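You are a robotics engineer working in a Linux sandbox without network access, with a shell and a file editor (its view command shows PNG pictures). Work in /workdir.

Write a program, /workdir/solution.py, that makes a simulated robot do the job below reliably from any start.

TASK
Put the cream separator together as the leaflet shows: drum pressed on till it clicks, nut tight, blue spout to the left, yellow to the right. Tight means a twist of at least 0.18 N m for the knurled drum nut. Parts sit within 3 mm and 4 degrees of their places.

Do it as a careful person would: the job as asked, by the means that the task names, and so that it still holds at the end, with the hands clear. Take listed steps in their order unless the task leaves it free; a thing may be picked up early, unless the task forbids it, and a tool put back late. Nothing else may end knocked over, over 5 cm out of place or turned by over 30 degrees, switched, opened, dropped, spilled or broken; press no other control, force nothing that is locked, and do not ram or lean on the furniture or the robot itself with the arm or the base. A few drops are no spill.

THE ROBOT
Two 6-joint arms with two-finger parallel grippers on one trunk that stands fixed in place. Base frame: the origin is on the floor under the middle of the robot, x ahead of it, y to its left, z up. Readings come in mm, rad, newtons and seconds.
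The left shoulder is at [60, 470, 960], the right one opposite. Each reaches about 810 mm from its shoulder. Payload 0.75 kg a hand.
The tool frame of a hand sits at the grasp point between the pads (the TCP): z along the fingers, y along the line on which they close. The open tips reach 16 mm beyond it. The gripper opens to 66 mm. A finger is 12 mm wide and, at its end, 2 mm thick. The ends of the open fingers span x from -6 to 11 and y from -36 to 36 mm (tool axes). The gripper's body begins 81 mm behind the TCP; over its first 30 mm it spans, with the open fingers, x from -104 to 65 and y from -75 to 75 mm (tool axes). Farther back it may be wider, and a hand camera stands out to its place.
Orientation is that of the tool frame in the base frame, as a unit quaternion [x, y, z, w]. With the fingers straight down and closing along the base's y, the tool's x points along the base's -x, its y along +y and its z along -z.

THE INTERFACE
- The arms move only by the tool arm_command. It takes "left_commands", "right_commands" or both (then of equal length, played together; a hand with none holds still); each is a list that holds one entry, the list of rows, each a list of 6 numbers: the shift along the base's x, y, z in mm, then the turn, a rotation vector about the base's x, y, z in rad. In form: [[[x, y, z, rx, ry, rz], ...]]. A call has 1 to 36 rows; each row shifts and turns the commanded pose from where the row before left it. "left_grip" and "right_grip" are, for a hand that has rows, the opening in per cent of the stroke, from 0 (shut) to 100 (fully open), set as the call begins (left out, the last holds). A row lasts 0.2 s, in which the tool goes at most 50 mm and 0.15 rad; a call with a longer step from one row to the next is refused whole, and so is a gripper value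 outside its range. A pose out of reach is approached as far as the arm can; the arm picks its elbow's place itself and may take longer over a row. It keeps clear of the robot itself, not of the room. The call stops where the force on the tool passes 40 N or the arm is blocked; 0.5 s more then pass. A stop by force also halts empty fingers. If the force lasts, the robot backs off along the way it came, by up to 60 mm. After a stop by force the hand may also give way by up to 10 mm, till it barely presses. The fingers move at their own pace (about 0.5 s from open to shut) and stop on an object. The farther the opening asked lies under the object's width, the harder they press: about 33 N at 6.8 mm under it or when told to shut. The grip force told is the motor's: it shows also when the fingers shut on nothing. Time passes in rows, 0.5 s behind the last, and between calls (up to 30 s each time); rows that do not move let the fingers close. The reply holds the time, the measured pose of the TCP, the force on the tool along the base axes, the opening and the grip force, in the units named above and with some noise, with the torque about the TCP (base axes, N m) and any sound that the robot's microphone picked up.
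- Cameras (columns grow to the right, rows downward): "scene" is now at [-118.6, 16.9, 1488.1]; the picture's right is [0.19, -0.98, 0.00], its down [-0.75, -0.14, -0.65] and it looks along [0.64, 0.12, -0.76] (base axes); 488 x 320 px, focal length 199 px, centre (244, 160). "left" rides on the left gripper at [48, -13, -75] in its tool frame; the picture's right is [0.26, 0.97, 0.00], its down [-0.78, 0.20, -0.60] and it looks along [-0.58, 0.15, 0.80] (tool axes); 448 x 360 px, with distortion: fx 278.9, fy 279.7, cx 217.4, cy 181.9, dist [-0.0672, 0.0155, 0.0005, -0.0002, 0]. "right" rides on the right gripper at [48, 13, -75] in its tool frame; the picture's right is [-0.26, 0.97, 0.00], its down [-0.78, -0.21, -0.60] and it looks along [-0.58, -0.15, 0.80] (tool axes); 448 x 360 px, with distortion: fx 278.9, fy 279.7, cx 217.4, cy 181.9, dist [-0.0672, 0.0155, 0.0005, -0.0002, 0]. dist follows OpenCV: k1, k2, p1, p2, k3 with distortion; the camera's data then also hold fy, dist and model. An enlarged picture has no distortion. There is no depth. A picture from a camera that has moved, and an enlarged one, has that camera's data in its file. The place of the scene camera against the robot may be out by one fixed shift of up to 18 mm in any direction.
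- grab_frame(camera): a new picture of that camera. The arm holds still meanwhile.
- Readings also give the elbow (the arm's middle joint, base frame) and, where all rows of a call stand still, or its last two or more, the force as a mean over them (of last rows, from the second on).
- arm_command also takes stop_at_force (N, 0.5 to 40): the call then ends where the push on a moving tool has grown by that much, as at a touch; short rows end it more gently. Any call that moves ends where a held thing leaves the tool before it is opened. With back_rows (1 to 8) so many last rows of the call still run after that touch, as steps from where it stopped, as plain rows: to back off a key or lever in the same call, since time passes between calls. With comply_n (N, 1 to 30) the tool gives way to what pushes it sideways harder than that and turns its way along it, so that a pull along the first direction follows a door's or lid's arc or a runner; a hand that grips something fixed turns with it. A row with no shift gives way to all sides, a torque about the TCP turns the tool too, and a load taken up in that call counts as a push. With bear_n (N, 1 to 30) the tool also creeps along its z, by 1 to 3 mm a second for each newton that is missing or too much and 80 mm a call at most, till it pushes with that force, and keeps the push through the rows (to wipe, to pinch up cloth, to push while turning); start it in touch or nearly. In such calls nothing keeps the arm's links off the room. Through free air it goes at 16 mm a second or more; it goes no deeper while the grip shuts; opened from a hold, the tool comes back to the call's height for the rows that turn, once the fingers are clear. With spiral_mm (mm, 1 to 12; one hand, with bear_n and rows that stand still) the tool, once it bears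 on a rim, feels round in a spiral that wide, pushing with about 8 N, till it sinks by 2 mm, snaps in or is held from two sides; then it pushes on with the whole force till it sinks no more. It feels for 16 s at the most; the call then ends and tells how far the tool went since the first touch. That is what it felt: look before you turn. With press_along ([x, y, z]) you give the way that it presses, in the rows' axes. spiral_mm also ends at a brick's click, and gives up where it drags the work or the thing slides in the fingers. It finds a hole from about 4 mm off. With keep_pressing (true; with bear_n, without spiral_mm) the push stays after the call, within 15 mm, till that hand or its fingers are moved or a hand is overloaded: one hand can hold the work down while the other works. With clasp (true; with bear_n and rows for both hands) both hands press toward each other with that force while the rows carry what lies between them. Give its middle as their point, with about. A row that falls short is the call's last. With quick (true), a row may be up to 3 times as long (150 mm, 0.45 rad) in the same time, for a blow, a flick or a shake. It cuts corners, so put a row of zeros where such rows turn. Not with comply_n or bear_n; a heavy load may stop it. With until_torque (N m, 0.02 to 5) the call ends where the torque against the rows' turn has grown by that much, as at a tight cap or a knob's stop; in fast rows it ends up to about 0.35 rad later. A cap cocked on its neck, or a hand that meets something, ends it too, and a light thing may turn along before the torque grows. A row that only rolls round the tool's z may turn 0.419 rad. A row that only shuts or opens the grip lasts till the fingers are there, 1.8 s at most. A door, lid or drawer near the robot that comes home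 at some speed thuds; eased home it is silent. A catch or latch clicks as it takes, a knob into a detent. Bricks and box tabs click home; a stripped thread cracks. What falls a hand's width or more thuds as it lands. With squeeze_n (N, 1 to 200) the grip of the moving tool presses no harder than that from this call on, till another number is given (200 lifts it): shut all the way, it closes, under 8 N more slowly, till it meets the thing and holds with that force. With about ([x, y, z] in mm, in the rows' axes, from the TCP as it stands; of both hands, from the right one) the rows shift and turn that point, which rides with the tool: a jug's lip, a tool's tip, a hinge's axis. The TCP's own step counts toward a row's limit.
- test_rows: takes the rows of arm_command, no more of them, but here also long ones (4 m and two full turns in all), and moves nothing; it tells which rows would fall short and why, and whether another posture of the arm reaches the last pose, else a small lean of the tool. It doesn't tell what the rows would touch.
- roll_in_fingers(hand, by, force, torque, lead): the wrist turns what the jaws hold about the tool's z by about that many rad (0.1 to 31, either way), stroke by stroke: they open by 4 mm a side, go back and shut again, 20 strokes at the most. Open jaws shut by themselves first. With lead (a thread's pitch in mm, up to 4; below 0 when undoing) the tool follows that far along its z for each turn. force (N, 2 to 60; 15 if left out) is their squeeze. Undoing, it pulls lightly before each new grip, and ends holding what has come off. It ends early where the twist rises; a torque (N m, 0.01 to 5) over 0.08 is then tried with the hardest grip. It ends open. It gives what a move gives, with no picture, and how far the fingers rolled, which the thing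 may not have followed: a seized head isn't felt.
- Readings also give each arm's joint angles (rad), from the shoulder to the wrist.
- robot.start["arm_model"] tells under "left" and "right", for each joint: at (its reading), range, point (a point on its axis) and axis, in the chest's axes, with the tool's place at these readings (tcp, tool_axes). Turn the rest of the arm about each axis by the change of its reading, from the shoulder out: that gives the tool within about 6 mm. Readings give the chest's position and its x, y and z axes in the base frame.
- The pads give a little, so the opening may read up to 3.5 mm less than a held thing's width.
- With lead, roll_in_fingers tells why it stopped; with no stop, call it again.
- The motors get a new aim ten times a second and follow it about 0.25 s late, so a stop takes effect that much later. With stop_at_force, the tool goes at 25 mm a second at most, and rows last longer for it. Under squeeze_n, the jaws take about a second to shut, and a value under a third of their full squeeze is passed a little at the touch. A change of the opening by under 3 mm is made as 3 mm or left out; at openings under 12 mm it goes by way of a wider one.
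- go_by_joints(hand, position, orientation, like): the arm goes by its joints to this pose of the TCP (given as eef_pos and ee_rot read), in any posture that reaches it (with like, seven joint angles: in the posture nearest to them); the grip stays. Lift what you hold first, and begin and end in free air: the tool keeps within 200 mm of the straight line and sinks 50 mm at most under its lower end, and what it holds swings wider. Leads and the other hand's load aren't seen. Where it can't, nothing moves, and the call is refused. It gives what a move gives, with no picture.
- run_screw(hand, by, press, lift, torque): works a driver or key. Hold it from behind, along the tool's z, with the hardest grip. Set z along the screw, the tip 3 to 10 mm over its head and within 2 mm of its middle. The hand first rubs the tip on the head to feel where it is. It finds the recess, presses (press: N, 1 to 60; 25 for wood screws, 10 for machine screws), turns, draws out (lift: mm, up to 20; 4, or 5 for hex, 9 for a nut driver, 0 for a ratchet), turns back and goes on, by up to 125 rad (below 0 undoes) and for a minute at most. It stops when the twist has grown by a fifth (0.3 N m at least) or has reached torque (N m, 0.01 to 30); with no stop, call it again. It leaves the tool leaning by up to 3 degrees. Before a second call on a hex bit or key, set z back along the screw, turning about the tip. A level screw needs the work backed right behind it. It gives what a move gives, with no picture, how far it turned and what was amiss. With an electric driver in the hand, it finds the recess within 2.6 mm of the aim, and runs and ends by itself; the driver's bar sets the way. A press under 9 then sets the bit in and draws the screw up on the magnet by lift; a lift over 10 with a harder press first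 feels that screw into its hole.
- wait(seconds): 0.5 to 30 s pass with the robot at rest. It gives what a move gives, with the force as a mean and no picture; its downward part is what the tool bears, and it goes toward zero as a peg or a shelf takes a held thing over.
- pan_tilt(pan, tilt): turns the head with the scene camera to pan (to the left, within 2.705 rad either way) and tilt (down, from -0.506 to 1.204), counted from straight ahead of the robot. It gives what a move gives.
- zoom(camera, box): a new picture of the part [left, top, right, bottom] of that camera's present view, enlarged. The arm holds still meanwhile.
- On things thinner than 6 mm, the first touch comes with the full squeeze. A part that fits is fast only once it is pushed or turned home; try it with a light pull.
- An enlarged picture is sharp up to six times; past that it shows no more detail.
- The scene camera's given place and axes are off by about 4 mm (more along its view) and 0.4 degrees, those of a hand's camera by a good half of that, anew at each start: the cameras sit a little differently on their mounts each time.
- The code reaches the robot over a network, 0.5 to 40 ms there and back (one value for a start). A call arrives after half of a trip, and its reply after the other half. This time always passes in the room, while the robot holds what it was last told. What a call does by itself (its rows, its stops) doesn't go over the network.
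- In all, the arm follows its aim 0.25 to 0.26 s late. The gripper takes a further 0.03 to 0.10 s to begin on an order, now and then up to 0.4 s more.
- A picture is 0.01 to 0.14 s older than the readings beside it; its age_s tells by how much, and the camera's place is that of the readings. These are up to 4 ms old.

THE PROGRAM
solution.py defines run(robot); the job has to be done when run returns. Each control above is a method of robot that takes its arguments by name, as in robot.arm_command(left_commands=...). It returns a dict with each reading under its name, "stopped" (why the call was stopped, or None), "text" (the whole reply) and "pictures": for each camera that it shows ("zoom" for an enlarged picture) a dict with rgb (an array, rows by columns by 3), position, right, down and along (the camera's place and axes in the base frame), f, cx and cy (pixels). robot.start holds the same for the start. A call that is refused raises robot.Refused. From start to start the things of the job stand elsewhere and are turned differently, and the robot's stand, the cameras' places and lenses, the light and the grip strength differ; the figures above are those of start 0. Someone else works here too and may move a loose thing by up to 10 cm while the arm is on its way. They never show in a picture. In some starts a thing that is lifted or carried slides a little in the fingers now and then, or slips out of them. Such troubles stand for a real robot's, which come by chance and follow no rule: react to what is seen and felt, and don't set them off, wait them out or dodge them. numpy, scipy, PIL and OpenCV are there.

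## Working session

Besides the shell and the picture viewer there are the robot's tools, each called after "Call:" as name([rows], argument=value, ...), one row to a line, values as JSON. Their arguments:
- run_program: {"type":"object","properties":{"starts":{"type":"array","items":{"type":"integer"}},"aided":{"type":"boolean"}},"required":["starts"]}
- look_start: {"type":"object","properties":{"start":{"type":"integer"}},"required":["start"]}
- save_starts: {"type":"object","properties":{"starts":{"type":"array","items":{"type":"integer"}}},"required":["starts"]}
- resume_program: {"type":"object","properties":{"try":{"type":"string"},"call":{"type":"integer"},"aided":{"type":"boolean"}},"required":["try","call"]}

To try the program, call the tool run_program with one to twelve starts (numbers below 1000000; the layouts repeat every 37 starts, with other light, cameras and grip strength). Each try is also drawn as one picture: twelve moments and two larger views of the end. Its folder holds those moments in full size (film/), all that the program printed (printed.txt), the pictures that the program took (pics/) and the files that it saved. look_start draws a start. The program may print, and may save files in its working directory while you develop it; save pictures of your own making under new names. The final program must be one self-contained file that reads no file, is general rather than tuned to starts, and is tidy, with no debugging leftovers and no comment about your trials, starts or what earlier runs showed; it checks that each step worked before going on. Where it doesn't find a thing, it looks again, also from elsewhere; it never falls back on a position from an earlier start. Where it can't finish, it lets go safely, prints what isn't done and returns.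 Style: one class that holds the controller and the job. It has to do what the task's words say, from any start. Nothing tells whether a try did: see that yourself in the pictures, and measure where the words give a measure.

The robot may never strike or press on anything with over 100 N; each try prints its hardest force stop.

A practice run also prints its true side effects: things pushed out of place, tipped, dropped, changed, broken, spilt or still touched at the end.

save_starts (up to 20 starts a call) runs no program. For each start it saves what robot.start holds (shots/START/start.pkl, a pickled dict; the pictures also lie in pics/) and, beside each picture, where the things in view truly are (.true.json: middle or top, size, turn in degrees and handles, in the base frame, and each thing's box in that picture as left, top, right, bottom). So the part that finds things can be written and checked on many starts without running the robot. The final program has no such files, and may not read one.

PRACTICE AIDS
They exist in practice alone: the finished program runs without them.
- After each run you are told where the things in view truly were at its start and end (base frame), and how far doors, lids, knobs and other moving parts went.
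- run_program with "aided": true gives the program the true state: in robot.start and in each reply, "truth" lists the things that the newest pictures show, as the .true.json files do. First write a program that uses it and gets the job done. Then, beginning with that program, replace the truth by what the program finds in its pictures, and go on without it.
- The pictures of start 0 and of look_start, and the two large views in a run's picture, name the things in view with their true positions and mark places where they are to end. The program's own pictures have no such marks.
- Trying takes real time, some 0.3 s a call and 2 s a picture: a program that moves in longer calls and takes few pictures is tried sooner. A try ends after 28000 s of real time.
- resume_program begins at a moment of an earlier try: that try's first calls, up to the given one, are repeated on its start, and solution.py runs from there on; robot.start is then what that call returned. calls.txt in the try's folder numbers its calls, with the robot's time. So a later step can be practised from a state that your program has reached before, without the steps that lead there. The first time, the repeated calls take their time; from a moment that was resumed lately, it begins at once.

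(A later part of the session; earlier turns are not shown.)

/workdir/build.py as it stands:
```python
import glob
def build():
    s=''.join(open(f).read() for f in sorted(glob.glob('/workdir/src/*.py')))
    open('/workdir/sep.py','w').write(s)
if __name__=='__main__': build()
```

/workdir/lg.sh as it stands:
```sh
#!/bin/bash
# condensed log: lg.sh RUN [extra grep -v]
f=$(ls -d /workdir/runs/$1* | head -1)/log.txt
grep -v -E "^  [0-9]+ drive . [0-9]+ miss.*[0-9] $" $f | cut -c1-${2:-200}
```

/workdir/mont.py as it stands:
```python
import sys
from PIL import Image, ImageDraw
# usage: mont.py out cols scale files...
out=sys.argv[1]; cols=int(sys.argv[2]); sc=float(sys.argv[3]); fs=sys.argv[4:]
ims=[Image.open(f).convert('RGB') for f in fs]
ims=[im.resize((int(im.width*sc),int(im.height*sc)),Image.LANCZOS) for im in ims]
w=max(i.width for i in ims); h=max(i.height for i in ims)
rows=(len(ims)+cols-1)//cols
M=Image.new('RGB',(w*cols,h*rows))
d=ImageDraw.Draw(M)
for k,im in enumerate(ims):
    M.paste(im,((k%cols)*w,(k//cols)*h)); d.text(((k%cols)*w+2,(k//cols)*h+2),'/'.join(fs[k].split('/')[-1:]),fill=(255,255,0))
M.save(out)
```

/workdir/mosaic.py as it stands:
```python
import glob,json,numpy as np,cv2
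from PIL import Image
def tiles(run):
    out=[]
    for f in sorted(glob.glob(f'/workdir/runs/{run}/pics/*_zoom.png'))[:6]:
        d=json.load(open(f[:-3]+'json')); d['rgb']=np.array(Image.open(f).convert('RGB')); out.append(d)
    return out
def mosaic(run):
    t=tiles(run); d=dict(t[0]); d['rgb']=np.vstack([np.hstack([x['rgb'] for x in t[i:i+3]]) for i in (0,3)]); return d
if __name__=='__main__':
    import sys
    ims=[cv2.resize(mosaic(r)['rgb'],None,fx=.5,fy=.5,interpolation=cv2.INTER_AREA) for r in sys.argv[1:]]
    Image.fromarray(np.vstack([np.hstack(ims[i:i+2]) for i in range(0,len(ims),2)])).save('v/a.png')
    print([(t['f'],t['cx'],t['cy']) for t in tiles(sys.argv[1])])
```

View /workdir/start0/pics/000_scene.png

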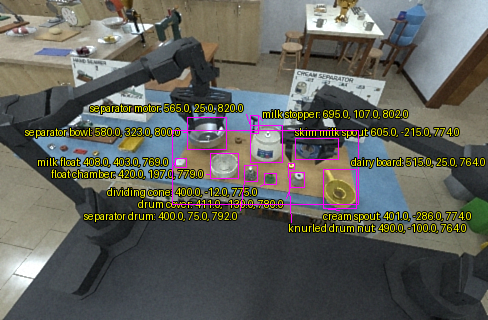

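```bash
cd /workdir; ls runs/020_start0 runs/022_start0 | head -40; ./lg.sh 020 | head -120; ls v | head -50
```

```text
runs/020_start0:
calls.txt
ck_cone.pkl
ck_cone_over.pkl
ck_cover.pkl
ck_cover_over.pkl
ck_drum.pkl
ck_nut_on.pkl
ck_nut_over.pkl
film
film.png
log.txt
ov
pics
printed.txt
rec.pkl
solution.py

runs/022_start0:
calls.txt
ck_nut8.pkl
ck_nut_stop.pkl
film
film.png
log.txt
ov
pics
printed.txt
rec.pkl
solution.py
  125 drive l 1 miss [-0.0 0.0 0.0|0.0 -0.0 -0.0] F [ 0  1 -6] w12.9 {'learn': False}
  126 grip l 34 -> 33.8 f0.0
 0130 match drum q0.57 S:sto42,dru71/102 L:dru61/239 R:mot46,sto31,dru49/290 (0.6 -0.0 106.7 tilt -0.1 0.1) err[0.5 0.1 0.2] tt0
CHECKPOINT drum call 131
PLAN cone left w22 tilt 37->38 final True cost 1.4 0.1s
  133 grip l 40 -> 39.9 f0.1
 0135 match cone q0.90 L:con91/207 (-165.1 -36.7 0.2 tilt 0.2 0.1) err[-0.1  0.3  0.2] tt0
 0137 match cone q0.88 L:con88/217 (-165.1 -36.7 0.2 tilt 0.2 0.1) err[-0.   0.3  0.2] tt0
 0139 match cone q0.89 L:con89/233 (-165.0 -36.7 0.2 tilt 0.1 0.1) err[-0.   0.3  0.2] tt0
  142 grip l 0 -> 18.2 f33.3
 0144 match cone q0.54 L:con55/157 (-167.8 -37.7 15.9 tilt 2.5 0.8) err[-1.1  0.6  0.9] tt0
 0144b match cone q0.58 L:con59/157 (-168.0 -37.5 16.0 tilt 2.9 0.9) err[-1.1  0.8  1. ] tt0
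 0149 match cone q0.42 S:con47/30 L:dru41,con37/101 R:mot48,flo18,sto9,dru40,con46/98 (-0.4 0.7 185.2 tilt 0.5 0.1) err[ 0.7 -1.2  0.2] tt3
 0149b match cone q0.45 S:con51/31 L:dru47,con44/101 R:mot48,flo16,sto23,dru39,con45/98 (-0.7 0.5 185.1 tilt 1.0 0.3) err[ 0.6 -1.4  0.1] tt3
 0154 match cone q0.45 S:con53/23 L:con44/128 R:mot48,con45/109 (0.4 0.1 149.9 tilt 0.0 0.3) err[ 0.4 -0.8 -0.1] tt3
 0154b match cone q0.47 S:con46/23 L:con50/126 R:mot49,con45/109 (0.2 -0.1 150.1 tilt 0.3 0.6) err[ 0.3 -1.   0.1] tt3
CHECKPOINT cone_over call 155
  156 drive l 4 miss [0.3 -0.2 4.3|-0.1 -0.2 0.2] F [ 0 -1  5] w20.5 {'push': 2, 'learn': False}
 0159 match cone q0.39 S:con66/20 L:mot48,dru49,con23/131 R:sto0,con54/104 (0.5 -0.2 123.9 tilt -0.3 -0.0) err[ 0.4 -0.2 -0.1] tt3
 0159b match cone q0.82 S:con77/19 L:mot48,con89/148 R:mot50,sto0,con73/99 (1.3 1.1 123.9 tilt -2.3 -2.0) err[ 0.6  0.5 -0.1] tt3
  160 drive l 2 miss [0.0 0.2 2.1|0.0 -0.2 0.0] F [-2  1  7] w20.5 {'push': 7, 'learn': False}
 0163 match cone q0.80 S:con64/24 L:mot49,con87/146 R:sto0,con73/100 (0.2 0.4 122.2 tilt -0.3 -0.2) err[0.1 0.3 0.2] tt0
  164 drive l 1 miss [0.3 -0.2 2.4|0.0 -0.0 -0.1] F [ 4 -2  0] w20.5 {'learn': False}
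  165 grip l 40 -> 40.3 f0.0
 0169 match cone q0.75 S:sto37,con68/49 L:con83/177 R:mot50,con67/142 (1.1 -0.2 122.2 tilt 0.2 -0.0) err[ 1.2 -0.2  0.2] tt0
CHECKPOINT cone call 170
PLAN cover left w35 tilt 37->37 final True cost 0.9 0.2s
  172 grip l 53 -> 53.6 f0.0
 0174 match cover q0.76 L:yel24,cov76/285 (-154.6 -155.2 0.3 tilt 0.0 0.1) err[-0.6 -0.1  0.3] tt0
 0176 match cover q0.83 L:yel21,cov84/316 (-154.7 -155.1 0.4 tilt -0.0 0.2) err[-0.7 -0.   0.4] tt0
 0178 match cover q0.82 L:yel23,blu48,cov82/331 (-155.0 -154.8 0.5 tilt 0.0 0.3) err[-1.   0.3  0.5] tt0
  180 grip l 0 -> 33.8 f33.2
 0182 match cover q0.86 L:yel5,blu46,cov86/279 (-156.3 -154.1 10.6 tilt 0.2 0.3) err[-1.2  0.   0.6] tt0
 0187 match cover q0.69 S:cov86/74 L:cov73/193 R:sto50,cov59/189 (-0.2 0.5 186.4 tilt -0.0 -0.1) err[ 0.8 -0.6  0.4] tt0
 0192 match cover q0.74 S:sto49,cov84/61 L:cov72/245 R:sto45,cov73/200 (0.2 -0.6 138.0 tilt 0.2 -0.1) err[ 0.3  0.4 -0. ] tt0
CHECKPOINT cover_over call 193
  194 drive l 3 miss [0.1 0.0 1.2|0.3 0.1 -0.2] F [ 2 -2  4] w33.8 {'push': 2, 'learn': False}
 0197 match cover q0.68 S:cov55/59 L:mot50,dru39,cov70/259 R:sto48,cov69/181 (-0.2 0.4 118.3 tilt -0.0 -0.4) err[0.8 0.3 0.3] tt0
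  198 drive l 1 miss [0.1 0.3 0.7|0.0 0.1 -0.1] F [-2 -1  9] w33.8 {'push': 7, 'learn': False}
 0201 match cover q0.69 S:cov58/59 L:dru42,cov71/254 R:sto48,cov71/175 (-0.1 0.3 118.2 tilt -0.1 -0.1) err[0.9 0.3 0.2] tt0
  202 drive l 1 miss [-0.0 -0.0 0.2|-0.0 0.0 -0.0] F [-3  3 -1] w33.8 {'learn': False}
  203 grip l 53 -> 52.8 f0.1
 0207 match cover q0.68 S:cov67/91 L:dru43,cov70/294 R:sto50,cov66/239 (-0.0 0.3 118.4 tilt -0.4 -0.1) err[0.8 0.2 0.4] tt0
CHECKPOINT cover call 208
PLAN nut right w29 tilt 45->45 final True cost 2.0 0.2s
  210 grip r 46 -> 46.0 f0.0
 0212 match nut q0.81 R:nut82/163 (-75.5 -125.0 0.1 tilt 0.1 -0.1) err[-0.5 -0.   0.1] tt0
 0214 match nut q0.86 R:nut86/181 (-75.6 -125.3 0.1 tilt 0.1 -0.0) err[-0.6 -0.3  0.1] tt0
 0216 match nut q0.85 R:nut85/193 (-75.8 -125.2 0.1 tilt 0.1 -0.0) err[-0.7 -0.2  0.1] tt0
  221 grip r 0 -> 27.7 f33.3
 0223 match nut q0.89 R:nut90/161 (-77.7 -127.4 13.1 tilt 0.4 -0.2) err[-1.6  0.5  1.1] tt0
  225 grip l 66 -> 65.7 f0.0
 0229 match nut q0.79 S: L:yel17,blu46,dru43,nut65/52 R:mot48,dru42,nut85/150 (-0.1 -1.0 185.2 tilt -0.5 0.0) err[0.8 0.  0.2] tt0
 0236 match nut q0.81 S: L:yel13,blu39,nut65/48 R:mot47,dru43,nut86/156 (-0.4 -0.9 179.2 tilt -0.1 0.3) err[0.6 0.1 0.2] tt0
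CHECKPOINT nut_over call 237
  238 drive r 3 miss [0.5 0.5 11.3|0.2 -0.8 0.1] F [-5 -5 12] w27.7 {'push': 2, 'learn': False}
 0241 match nut q0.77 S:dru46,cov50 L:mot41,yel23,blu46,dru48,cov29,nut64/47 R:dru45,nut81/165 (0.8 0.4 172.6 tilt -0.1 0.2) err[ 0.8 -0.6 -0.4] tt0
  242 drive r 2 miss [-0.2 -0.1 10.7|-0.0 -0.1 -0.3] F [-7 -7 14] w27.7 {'push': 7, 'learn': False}
 0245 match nut q0.80 S: L:yel16,nut74/46 R:dru40,cov39,nut82/162 (-0.0 -0.1 172.5 tilt 0.1 0.1) err[-0.  -0.1 -0.5] tt0
CHECKPOINT nut_on call 246
END calls 246 147s
a.png
b.png
```

```bash
cd /workdir; ls runs/023_start0/film runs/022_start0/film; python -c "
from PIL import Image
print(Image.open('runs/023_start0/film.png').size)"; cat runs/023_start0/printed.txt | head -30; ./lg.sh 022 220 | tail -30
```

```text
runs/022_start0/film:
00_237s.png
01_252s.png
02_280s.png
03_300s.png
04_338s.png
05_356s.png
06_397s.png
07_418s.png
08_465s.png
09_493s.png
10_549s.png
11_564s.png

runs/023_start0/film:
00_245s.png
01_272s.png
02_287s.png
03_325s.png
04_344s.png
05_386s.png
06_410s.png
07_456s.png
08_481s.png
09_538s.png
10_568s.png
11_613s.png
(1280, 1000)
  381 grip l 46 -> 46.4 f0.0
 0383 match nut q0.68 L:cov44,nut68/136 (-0.1 0.0 165.0 tilt 0.4 0.4) err[-0.  0.  1.] tt0
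  388 grip l 0 -> 27.7 f32.8
  389 drive l 20 miss [-1.9 -1.1 -1.0|0.1 -0.1 0.4] F [-8  3  2] w27.4 {'push': 2, 'learn': False, 'until_torque': 0.3}
STROKE 17 [0.0, -0.02, -0.03] [0.12, -0.02, 0.13] nut 928.0 y-18.0 t0 drum 899.0 y-12.0 t0 cover 898.0 y68.0 t0
  390 grip l 46 -> 46.4 f0.1
 0392 match nut q0.71 L:cov44,nut72/132 (-0.1 0.0 164.4 tilt 0.4 0.4) err[-0.   0.1  0.4] tt0
  396 grip l 0 -> 27.7 f33.0
  397 drive l 20 miss [-1.7 -1.4 -2.0|0.2 -0.2 0.5] F [-10   5   2] w27.7 {'push': 2, 'learn': False, 'until_torque': 0.3}
STROKE 18 [-0.09, 0.02, 0.01] [-0.05, -0.21, 0.08] nut 927.0 y-117.0 t0 drum 899.0 y-12.0 t0 cover 898.0 y68.0 t0
  398 grip l 46 -> 46.0 f0.0
 0400 match nut q0.64 L:mot50,cov41,nut64/136 (-0.2 0.0 164.2 tilt 0.4 0.4) err[-0.1  0.1  1.2] tt0
  401 grip l 0 -> 27.4 f33.0
  402 drive l 20 miss [-2.4 -3.2 0.1|-0.0 -0.4 0.7] F [-7  2  2] w27.4 {'push': 2, 'learn': False, 'until_torque': 0.3}
STROKE 19 [0.04, 0.11, 0.18] [-0.12, -0.21, 0.13] nut 927.0 y137.0 t0 drum 899.0 y-13.0 t0 cover 898.0 y68.0 t0
  403 grip l 46 -> 46.4 f0.1
 0405 match nut q0.62 L:mot49,cov37,nut63/136 (-0.2 0.0 163.7 tilt 0.3 0.3) err[-0.1  0.1  0.7] tt0
  407 grip l 0 -> 27.4 f33.2
  408 drive l 20 miss [-2.6 -3.8 -0.1|0.2 -0.4 0.3] F [-10   4   2] w27.4 {'push': 2, 'learn': False, 'until_torque': 0.3}
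STROKE 20 [-0.16, -0.11, -0.04] [-0.12, -0.12, 0.0] nut 926.0 y41.0 t0 drum 899.0 y-13.0 t0 cover 898.0 y68.0 t0
  409 grip l 46 -> 46.4 f0.1
 0411 match nut q0.64 L:mot48,cov37,nut65/125 (-0.2 0.0 163.3 tilt 0.4 0.3) err[-0.2  0.1  1.3] tt0
  414 grip l 0 -> 27.7 f32.7
   !415 arm_command stopped in row 17 (left hand): the torque grew by the amount asked; the commanded pose is now the measured one stopped in row 17 (left hand): the torque grew by the amount asked; the commanded pose is
  415 drive l 20 FAILED miss [-3.2 -1.6 -0.3|0.2 0.3 10.5] F [ 5 -1  2] w27.4 {'push': 2, 'learn': False, 'until_torque': 0.3}
STROKE 21 [-0.1, -0.11, -0.08] [0.04, 0.02, -0.27] nut 926.0 y-33.0 t0 drum 899.0 y-13.0 t0 cover 898.0 y68.0 t0
CHECKPOINT nut_stop call 416
 0417 match nut q0.89 L:nut90/82 (-0.4 -0.0 162.5 tilt 0.3 0.2) err[-0.4 -0.   0.5] tt0
nut 926.0 y-33.0 t0 drum 899.0 y-13.0 t0 cover 898.0 y68.0 t0
END calls 417 585s
```

View /workdir/runs/023_start0/film.png

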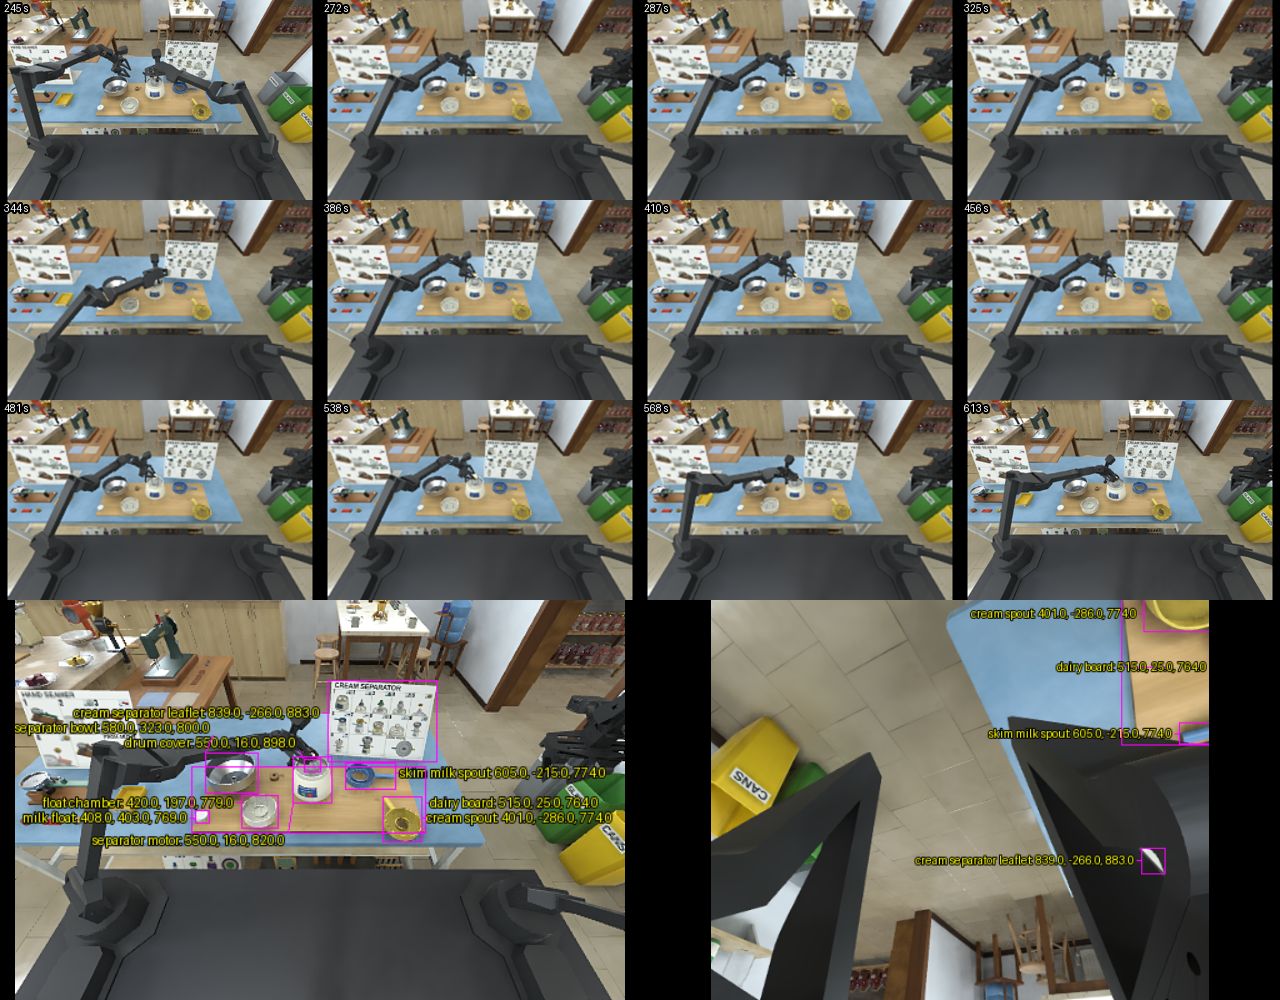

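```bash
cd /workdir; cat t6.py; cat off.py; ls runs/020_start0/ov | head -80 | tr '\n' ' '; python mont.py v/a.png 3 0.5 runs/020_start0/ov/0207_scene.jpg runs/020_start0/ov/0207_left.jpg runs/020_start0/ov/0207_right.jpg runs/020_start0/ov/0229_scene.jpg runs/020_start0/ov/0229_left.jpg runs/020_start0/ov/0229_right.jpg
```

```text
from off import *
def setup(s):
    a=fake(s); th=things(s)
    for n in th:
        P=true_pose(n,th[n]); t=th[n]
        if n=='motor': P=frame(P[:3,3])
        if t['tilt']>45: P=a.resting(n,np.array(t['centre']),about(2,np.radians({1:36,17:-68,25:-94}[s]))@LYING)
        elif t['tilt']: P=frame([*t['centre'][:2],752])
        a.assume(n,P,[0]*6)
        if 'board' not in a.anchor: a.assume('board',true_pose('board',th['board']),[0]*6)
    a.assume('holder',a.pose('motor')@frame((40,145,0)),[0]*6); return a
def desc(a,m):
    T=a.pose(m.name)@m.tool; G=m.goal@m.tool; t=lambda T:np.degrees(np.arccos(-T[2,2]))
    return f"{m.hand[0].upper()}{m.kind.width:.0f}/{t(T):.0f}"+(f"-{t(G):.0f}" if abs(t(G)-t(T))>3 else '')+f"c{m.cost:.0f}"
if __name__=='__main__':
  for s in map(int,sys.argv[1:]):
    a=setup(s); t0=time.time(); out=f'{s}: '
    for n in SEATS:
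        out+=' '+n[:3]+':'
        for k in range(3):
            m=a.plan(n,a.goals(n))
            if m is None: out+='NONE'; break
            out+=desc(a,m)+('' if m.final else '>')
            if m.final: break
            a.assume(n,m.goal,[0]*6)
        a.assume(n,a.seat(n),[0]*6)
    print(out,'%.0fs'%(time.time()-t0),flush=True)
"""offline helpers"""
import sys; sys.path.insert(0,'/workdir')
import build; build.build()
from sep import *
import sep,pickle,json,glob,time
from PIL import Image
from mosaic import mosaic
np.set_printoptions(precision=2,suppress=True,linewidth=220)
NAMES={'separator motor':'motor','separator drum':'drum','dividing cone':'cone','drum cover':'cover','knurled drum nut':'nut','skim milk spout':'blue spout','cream spout':'yellow spout','float chamber':'chamber','milk float':'float','separator bowl':'bowl','milk stopper':'stopper','dairy board':'board'}
def things(s): return {NAMES[t['name']]:t for t in json.load(open(f'/workdir/shots/{s%37}/pics/000_scene.true.json'))['things'] if t['name'] in NAMES}
def true_pose(n,t):
    P=frame([*t['centre'][:2],t['foot_top_z'][0]],(0,0,np.radians(t['yaw'])))
    if n=='board': return frame([*t['centre'][:2],758])
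    return P@frame((0,{'blue spout':40.5,'yellow spout':33}.get(n,0),0))
def fake(s,cls=None):
    st=pickle.load(open(f'/workdir/shots/{s%37}/start.pkl','rb')); a=(cls or Assembler)(Record(start=st))
    for h in SIDE: a.q[h]=np.array([.25*SIDE[h],-.55,1.95,0,1.6,0]); a.reading[h]=a.tool(h)
    return a
def overlay(a,pic,names=None,sc=1,col=(255,0,0)):
    im=cv2.resize(pic.rgb,None,fx=sc,fy=sc,interpolation=cv2.INTER_CUBIC)
    for v in a.views([pic],names or list(a.anchor),a.state):
        for p in (a.traced(v,a.state)[0]+.5)*sc-.5: cv2.circle(im,tuple(np.round(p*16).astype(int)),int(10*sc**.5),col,-1,cv2.LINE_AA,4)
    return im
def sheet(ims,fn='/workdir/v/a.png',cols=3):
    h=max(i.shape[0] for i in ims); w=max(i.shape[1] for i in ims); M=np.zeros((h*((len(ims)+cols-1)//cols),w*min(cols,len(ims)),3),np.uint8)
    for k,i in enumerate(ims): M[(k//cols)*h:(k//cols)*h+i.shape[0],(k%cols)*w:(k%cols)*w+i.shape[1]]=i
    Image.fromarray(M).save(fn)
0130.pkl 0130_left.jpg 0130_right.jpg 0130_scene.jpg 0135.pkl 0135_left.jpg 0137.pkl 0137_left.jpg 0139.pkl 0139_left.jpg 0144.pkl 0144_left.jpg 0144b.pkl 0144b_left.jpg 0149.pkl 0149_left.jpg 0149_right.jpg 0149_scene.jpg 0149b.pkl 0149b_left.jpg 0149b_right.jpg 0149b_scene.jpg 0154.pkl 0154_left.jpg 0154_right.jpg 0154_scene.jpg 0154b.pkl 0154b_left.jpg 0154b_right.jpg 0154b_scene.jpg 0159.pkl 0159_left.jpg 0159_right.jpg 0159_scene.jpg 0159b.pkl 0159b_left.jpg 0159b_right.jpg 0159b_scene.jpg 0163.pkl 0163_left.jpg 0163_right.jpg 0163_scene.jpg 0169.pkl 0169_left.jpg 0169_right.jpg 0169_scene.jpg 0174.pkl 0174_left.jpg 0176.pkl 0176_left.jpg 0178.pkl 0178_left.jpg 0182.pkl 0182_left.jpg 0187.pkl 0187_left.jpg 0187_right.jpg 0187_scene.jpg 0192.pkl 0192_left.jpg 0192_right.jpg 0192_scene.jpg 0197.pkl 0197_left.jpg 0197_right.jpg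 0197_scene.jpg 0201.pkl 0201_left.jpg 0201_right.jpg 0201_scene.jpg 0207.pkl 0207_left.jpg 0207_right.jpg 0207_scene.jpg 0212.pkl 0212_right.jpg 0214.pkl 0214_right.jpg 0216.pkl 0216_right.jpg 
```

View /workdir/v/a.png

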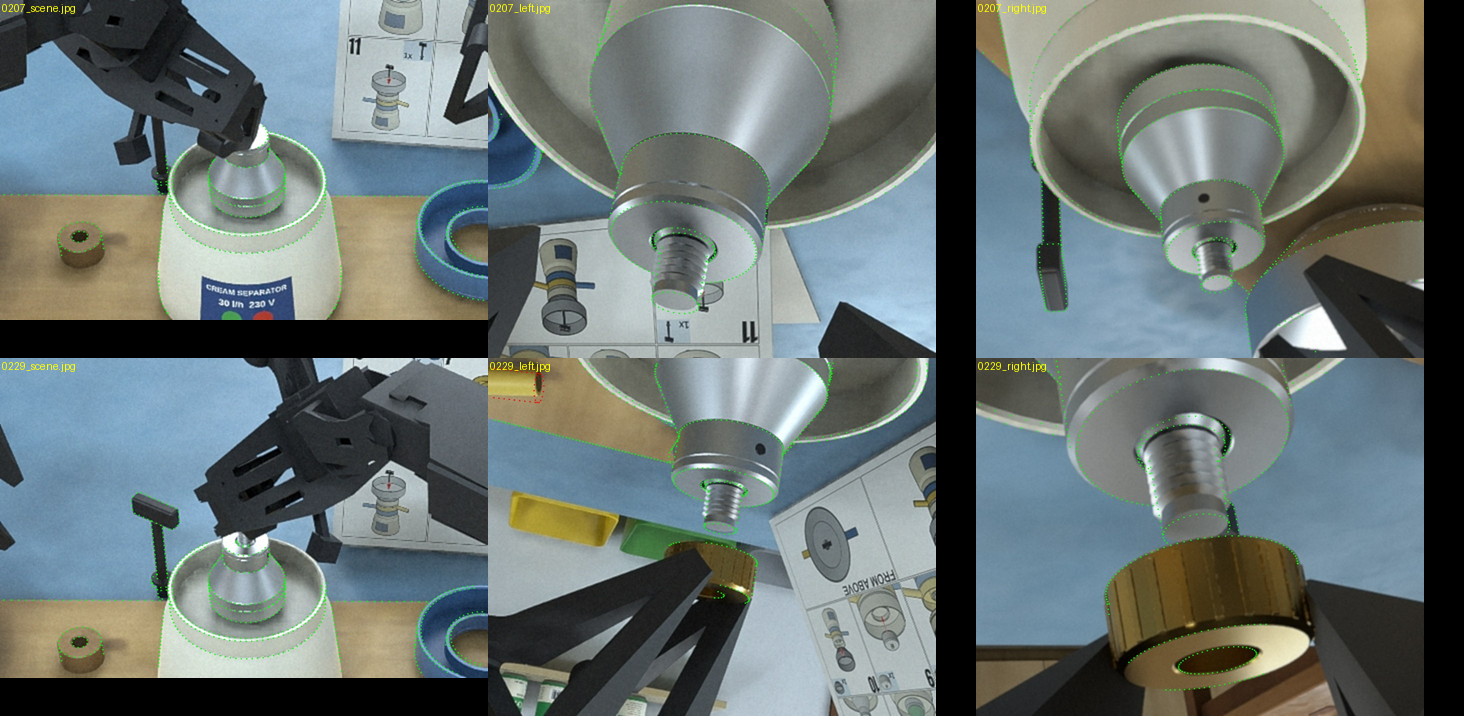

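```bash
cd /workdir; cat runs/021_start0/solution.py; ./lg.sh 021 170; cat runs/022_start0/solution.py; cut -c1-150 runs/022_start0/log.txt | head -48
```

```text
import sys; sys.path.insert(0,'/workdir')
from dev import *
def tr(a): 
    T=a.robot.truth; return ' '.join(f"{n} {T[n]['centre']} y{T[n]['yaw']} t{T[n]['tilt']}" for n in ('nut','drum','cover'))
def job(a):
    h='right'; n='nut'; M=a.pose('motor'); A=np.radians(np.arange(-180,180,5))
    def arc(T):
        Q=a.solve(h,M@about(2,A)@inv(M)@T); ok=strain(Q)<6; return Q,ok
    T=a.tool_for(n,frame((*M[:2,3],a.pose(n)[2,3]),(0,0,untwist(a.pose(n))[5]))); Q,ok=arc(T); log('range',np.degrees(A[ok]).round()); i=36
    lo=np.flatnonzero(ok)[0]; a.drive(h,list(Q[lo:36][::-1]),push=3,learn=False); log('M',a.now['right_moment']); a.look(n,['scene',*SIDE],HELD,SLIPPED); log(tr(a))
    for kind in grips_of('nut'):
        Q,ok=arc(a.pose(n)@kind.tools[0]); log('tilt %.0f range %d'%(np.degrees(np.arccos(-kind.tools[0][2,2])),ok.sum()*5), 'at<3',(strain(Q)<3).sum()*5)
    a.release(a.move); a.look(n,['scene',*SIDE],RESTING); log(tr(a)); a.checkpoint('nut1')
def run(robot): guarded(start(robot,resume='/workdir/runs/020_start0/ck_nut_on.pkl'),job)
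range [-25. -20. -15. -10.  -5.   0.   5.  10.  15.  20.  25.  30.]
  247 drive r 5 miss [-0.7 -0.5 0.2|0.0 0.1 0.0] F [-4 -5  2] w27.7 {'push': 3, 'learn': False}
M [0.01, -0.05, 0.1]
 0250 match nut q0.82 S: L:yel19,blu40,dru44,nut72/44 R:dru47,nut85/159 (0.3 -0.2 172.7 tilt 0.1 -0.2) err[ 0.4 -0.3 -0.3] tt0
nut [565.0, 25.0, 937.0] y-47.0 t0 drum [565.0, 25.0, 899.0] y-10.0 t0 cover [564.0, 25.0, 898.0] y70.0 t0
tilt 0 range 0 at<3 0
tilt 8 range 0 at<3 0
tilt 15 range 0 at<3 0
tilt 23 range 0 at<3 0
tilt 30 range 0 at<3 0
tilt 38 range 0 at<3 0
tilt 45 range 60 at<3 60
tilt 52 range 75 at<3 75
tilt 60 range 85 at<3 85
tilt 68 range 75 at<3 70
tilt 75 range 85 at<3 65
tilt 83 range 75 at<3 55
tilt 90 range 65 at<3 35
tilt 98 range 55 at<3 20
tilt 105 range 35 at<3 5
tilt 112 range 15 at<3 0
  251 drive r 1 miss [0.1 0.0 0.0|-0.0 -0.1 -0.2] F [-3 -2  0] w27.7 {'learn': False}
  252 grip r 46 -> 46.0 f0.1
 0256 match nut q0.77 S: L:yel18,blu39,nut71/120 R:mot50,nut80/216 (0.3 0.0 172.5 tilt 0.6 -0.2) err[ 0.4 -0.  -0.5] tt0
nut [565.0, 25.0, 937.0] y-48.0 t0 drum [565.0, 25.0, 899.0] y-10.0 t0 cover [564.0, 25.0, 898.0] y70.0 t0
CHECKPOINT nut1 call 257
END calls 257 17s
import sys; sys.path.insert(0,'/workdir')
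from dev import *
def tr(a): 
    T=a.robot.truth; return ' '.join(f"{n} {T[n]['centre'][2]} y{T[n]['yaw']} t{T[n]['tilt']}" for n in ('nut','drum','cover'))
def job(a):
    h,kind,H=a.widest_stroke(); log(h,np.degrees(np.arccos(-kind.tools[0][2,2])),np.degrees(H[[0,-1]])); a.park(OTHER[h])
    Q=a.arc(h,kind,H); mid=len(Q)//2; T=a.links(h,Q[mid])[5]; out=a.way_in(h,T,kind.opening,a.terrain())
    a.travel(h,a.solve(h,out),kind.opening); a.look('nut',[h],RESTING); a.slide(h,T); a.drive(h,Q[mid::-1])
    for k in range(30):
        a.look('nut',[h],(.1,.1,1,.003,.003,0),around=moved(a.pose('cover'),SPARSE['cover'])); Q=a.arc(h,kind,H); a.settle(h,a.links(h,Q[0])[5],1.2,1.5)
        w=a.grip(h,0); m0=a.now[h+'_moment']; ok=a.drive(h,Q[1:],push=2,learn=False,until_torque=.3); log('STROKE',k,m0,a.now[h+'_moment'],tr(a))
        if not ok:
            a.checkpoint('nut_stop'); a.look('nut',[h],(.1,.1,1,.003,.003,0)); log(tr(a)); break
        a.grip(h,kind.opening); a.drive(h,Q[-2::-1])
        if k==7: a.checkpoint('nut8')
def run(robot): guarded(start(robot,resume='/workdir/runs/021_start0/ck_nut1.pkl'),job)
left 52.5 [  8.42 -91.58]
  258 drive r 3 miss [2.6 0.5 0.8|-0.0 -0.1 0.2] F [3 1 2] w46.0 
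  259 grip l 46 -> 46.0 f0.0
  260 drive l 3 miss [-1.5 -0.6 -0.8|0.3 0.1 -0.1] F [ 2 -1  2] w46.0 
 0261 match nut q0.78 L:mot40,nut78/218 (0.3 -0.3 172.5 tilt 0.6 -0.3) err[ 0.4 -0.3 -0.5] tt0
  262 drive l 6 miss [0.9 1.4 -0.1|0.1 0.0 0.3] F [-6  5  0] w46.0 
  263 drive l 11 miss [-0.3 1.3 -0.8|-0.0 0.8 -0.1] F [-7  9  0] w46.0 
 0264 match nut q0.55 L:dru37,nut56/109 (0.3 -0.2 172.7 tilt 0.6 -0.2) err[ 0.4 -0.2 -0.3] tt0
  265 drive l 1 miss [-0.7 -0.7 -1.7|0.1 0.6 -0.0] F [-3  4  1] w46.0 
  266 drive l 1 miss [-0.6 -0.7 1.1|-0.1 0.4 0.1] F [ 1 -1 -1] w46.0 
  267 drive l 1 miss [-0.1 -1.4 1.3|-0.2 0.2 -0.0] F [ 2 -4 -1] w46.0 
  268 drive l 1 miss [-0.1 -1.3 1.5|-0.2 0.2 -0.0] F [ 5 -8 -1] w46.0 
  269 drive l 1 miss [-0.9 -0.8 -0.3|-0.1 0.3 -0.4] F [  8 -13   0] w46.0 
  270 grip l 0 -> 27.7 f33.0
  271 drive l 20 miss [0.2 0.9 -1.8|0.5 0.1 0.6] F [-8  4  1] w27.7 {'push': 2, 'learn': False, 'until_torque': 0.3}
STROKE 0 [0.01, -0.08, -0.04] [-0.02, -0.13, 0.04] nut 936.0 y-147.0 t0 drum 899.0 y-10.0 t0 cover 898.0 y70.0 t0
  272 grip l 46 -> 46.0 f0.0
  273 drive l 20 miss [0.9 0.7 1.6|-0.4 -0.3 -0.0] F [-7 10  0] w46.0 
 0274 match nut q0.56 L:nut57/109 (0.3 -0.2 172.2 tilt 0.7 -0.1) err[ 0.4 -0.2  0.2] tt0
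  275 drive l 1 miss [0.8 0.3 1.9|-0.3 -0.3 -0.1] F [-2  3 -1] w46.0 
  276 drive l 1 miss [1.0 0.3 1.7|-0.2 -0.1 0.2] F [-5  8  0] w46.0 
  277 drive l 1 miss [1.0 -0.5 -0.8|-0.0 0.1 -0.1] F [  9 -12   0] w46.0 
  278 grip l 0 -> 27.7 f33.2
  279 drive l 20 miss [-0.6 -0.3 -2.2|0.3 -0.3 0.9] F [-8  3  2] w27.7 {'push': 2, 'learn': False, 'until_torque': 0.3}
STROKE 1 [-0.05, -0.15, -0.11] [0.0, -0.21, 0.13] nut 936.0 y112.0 t0 drum 899.0 y-10.0 t0 cover 898.0 y70.0 t0
  280 grip l 46 -> 45.6 f0.1
  281 drive l 20 miss [-0.7 0.0 0.4|-0.3 0.1 -0.1] F [-6 10  0] w45.6 
 0282 match nut q0.56 L:dru30,nut56/107 (0.2 -0.2 171.7 tilt 0.7 -0.1) err[ 0.3 -0.2 -0.3] tt0
  283 drive l 1 miss [0.5 -0.2 0.7|0.1 -0.2 -0.0] F [-7 10 -1] w45.6 
  284 grip l 0 -> 27.4 f32.9
  285 drive l 20 miss [-0.5 -0.2 -0.6|0.0 -0.3 0.9] F [-7  3  2] w27.4 {'push': 2, 'learn': False, 'until_torque': 0.3}
STROKE 2 [-0.11, 0.07, 0.0] [0.07, -0.12, 0.11] nut 935.0 y14.0 t0 drum 899.0 y-10.0 t0 cover 898.0 y70.0 t0
  286 grip l 46 -> 46.4 f0.1
  287 drive l 20 miss [-0.5 -0.4 -0.6|0.0 0.1 -0.2] F [-7 11  0] w46.4 
 0288 match nut q0.54 L:dru38,cov46,nut55/109 (0.2 -0.2 171.3 tilt 0.6 -0.0) err[ 0.3 -0.2  0.3] tt0
  289 grip l 0 -> 27.7 f33.0
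  290 drive l 20 miss [-0.2 0.7 -1.2|0.3 0.0 0.3] F [-10   4   2] w27.7 {'push': 2, 'learn': False, 'until_torque': 0.3}
STROKE 3 [0.05, -0.08, -0.06] [-0.01, -0.14, 0.1] nut 935.0 y-84.0 t0 drum 899.0 y-10.0 t0 cover 898.0 y70.0 t0
  291 grip l 46 -> 45.6 f0.0
  292 drive l 20 miss [0.4 0.5 -1.1|-0.1 0.1 -0.1] F [-6  9  0] w45.6 
 0293 match nut q0.54 L:dru42,cov43,nut55/109 (0.2 -0.2 170.9 tilt 0.7 0.0) err[ 0.3 -0.1 -0.1] tt0
  294 grip l 0 -> 27.7 f32.0
  295 drive l 20 miss [-0.5 -0.2 -2.3|0.4 -0.4 0.8] F [-8  3  2] w27.7 {'push': 2, 'learn': False, 'until_torque': 0.3}
STROKE 4 [0.13, 0.12, -0.11] [0.05, -0.17, 0.13] nut 934.0 y175.0 t0 drum 899.0 y-10.0 t0 cover 898.0 y70.0 t0
  296 grip l 46 -> 46.0 f0.1
  297 drive l 20 miss [-0.3 0.7 1.6|-0.2 -0.1 0.0] F [-7  9  0] w46.0 
 0298 match nut q0.61 L:dru43,cov46,nut62/108 (0.2 -0.2 170.4 tilt 0.6 0.1) err[ 0.3 -0.1  0.4] tt0
  299 drive l 1 miss [0.2 0.0 0.9|-0.1 0.2 0.2] F [-7 10 -1] w46.0 
```

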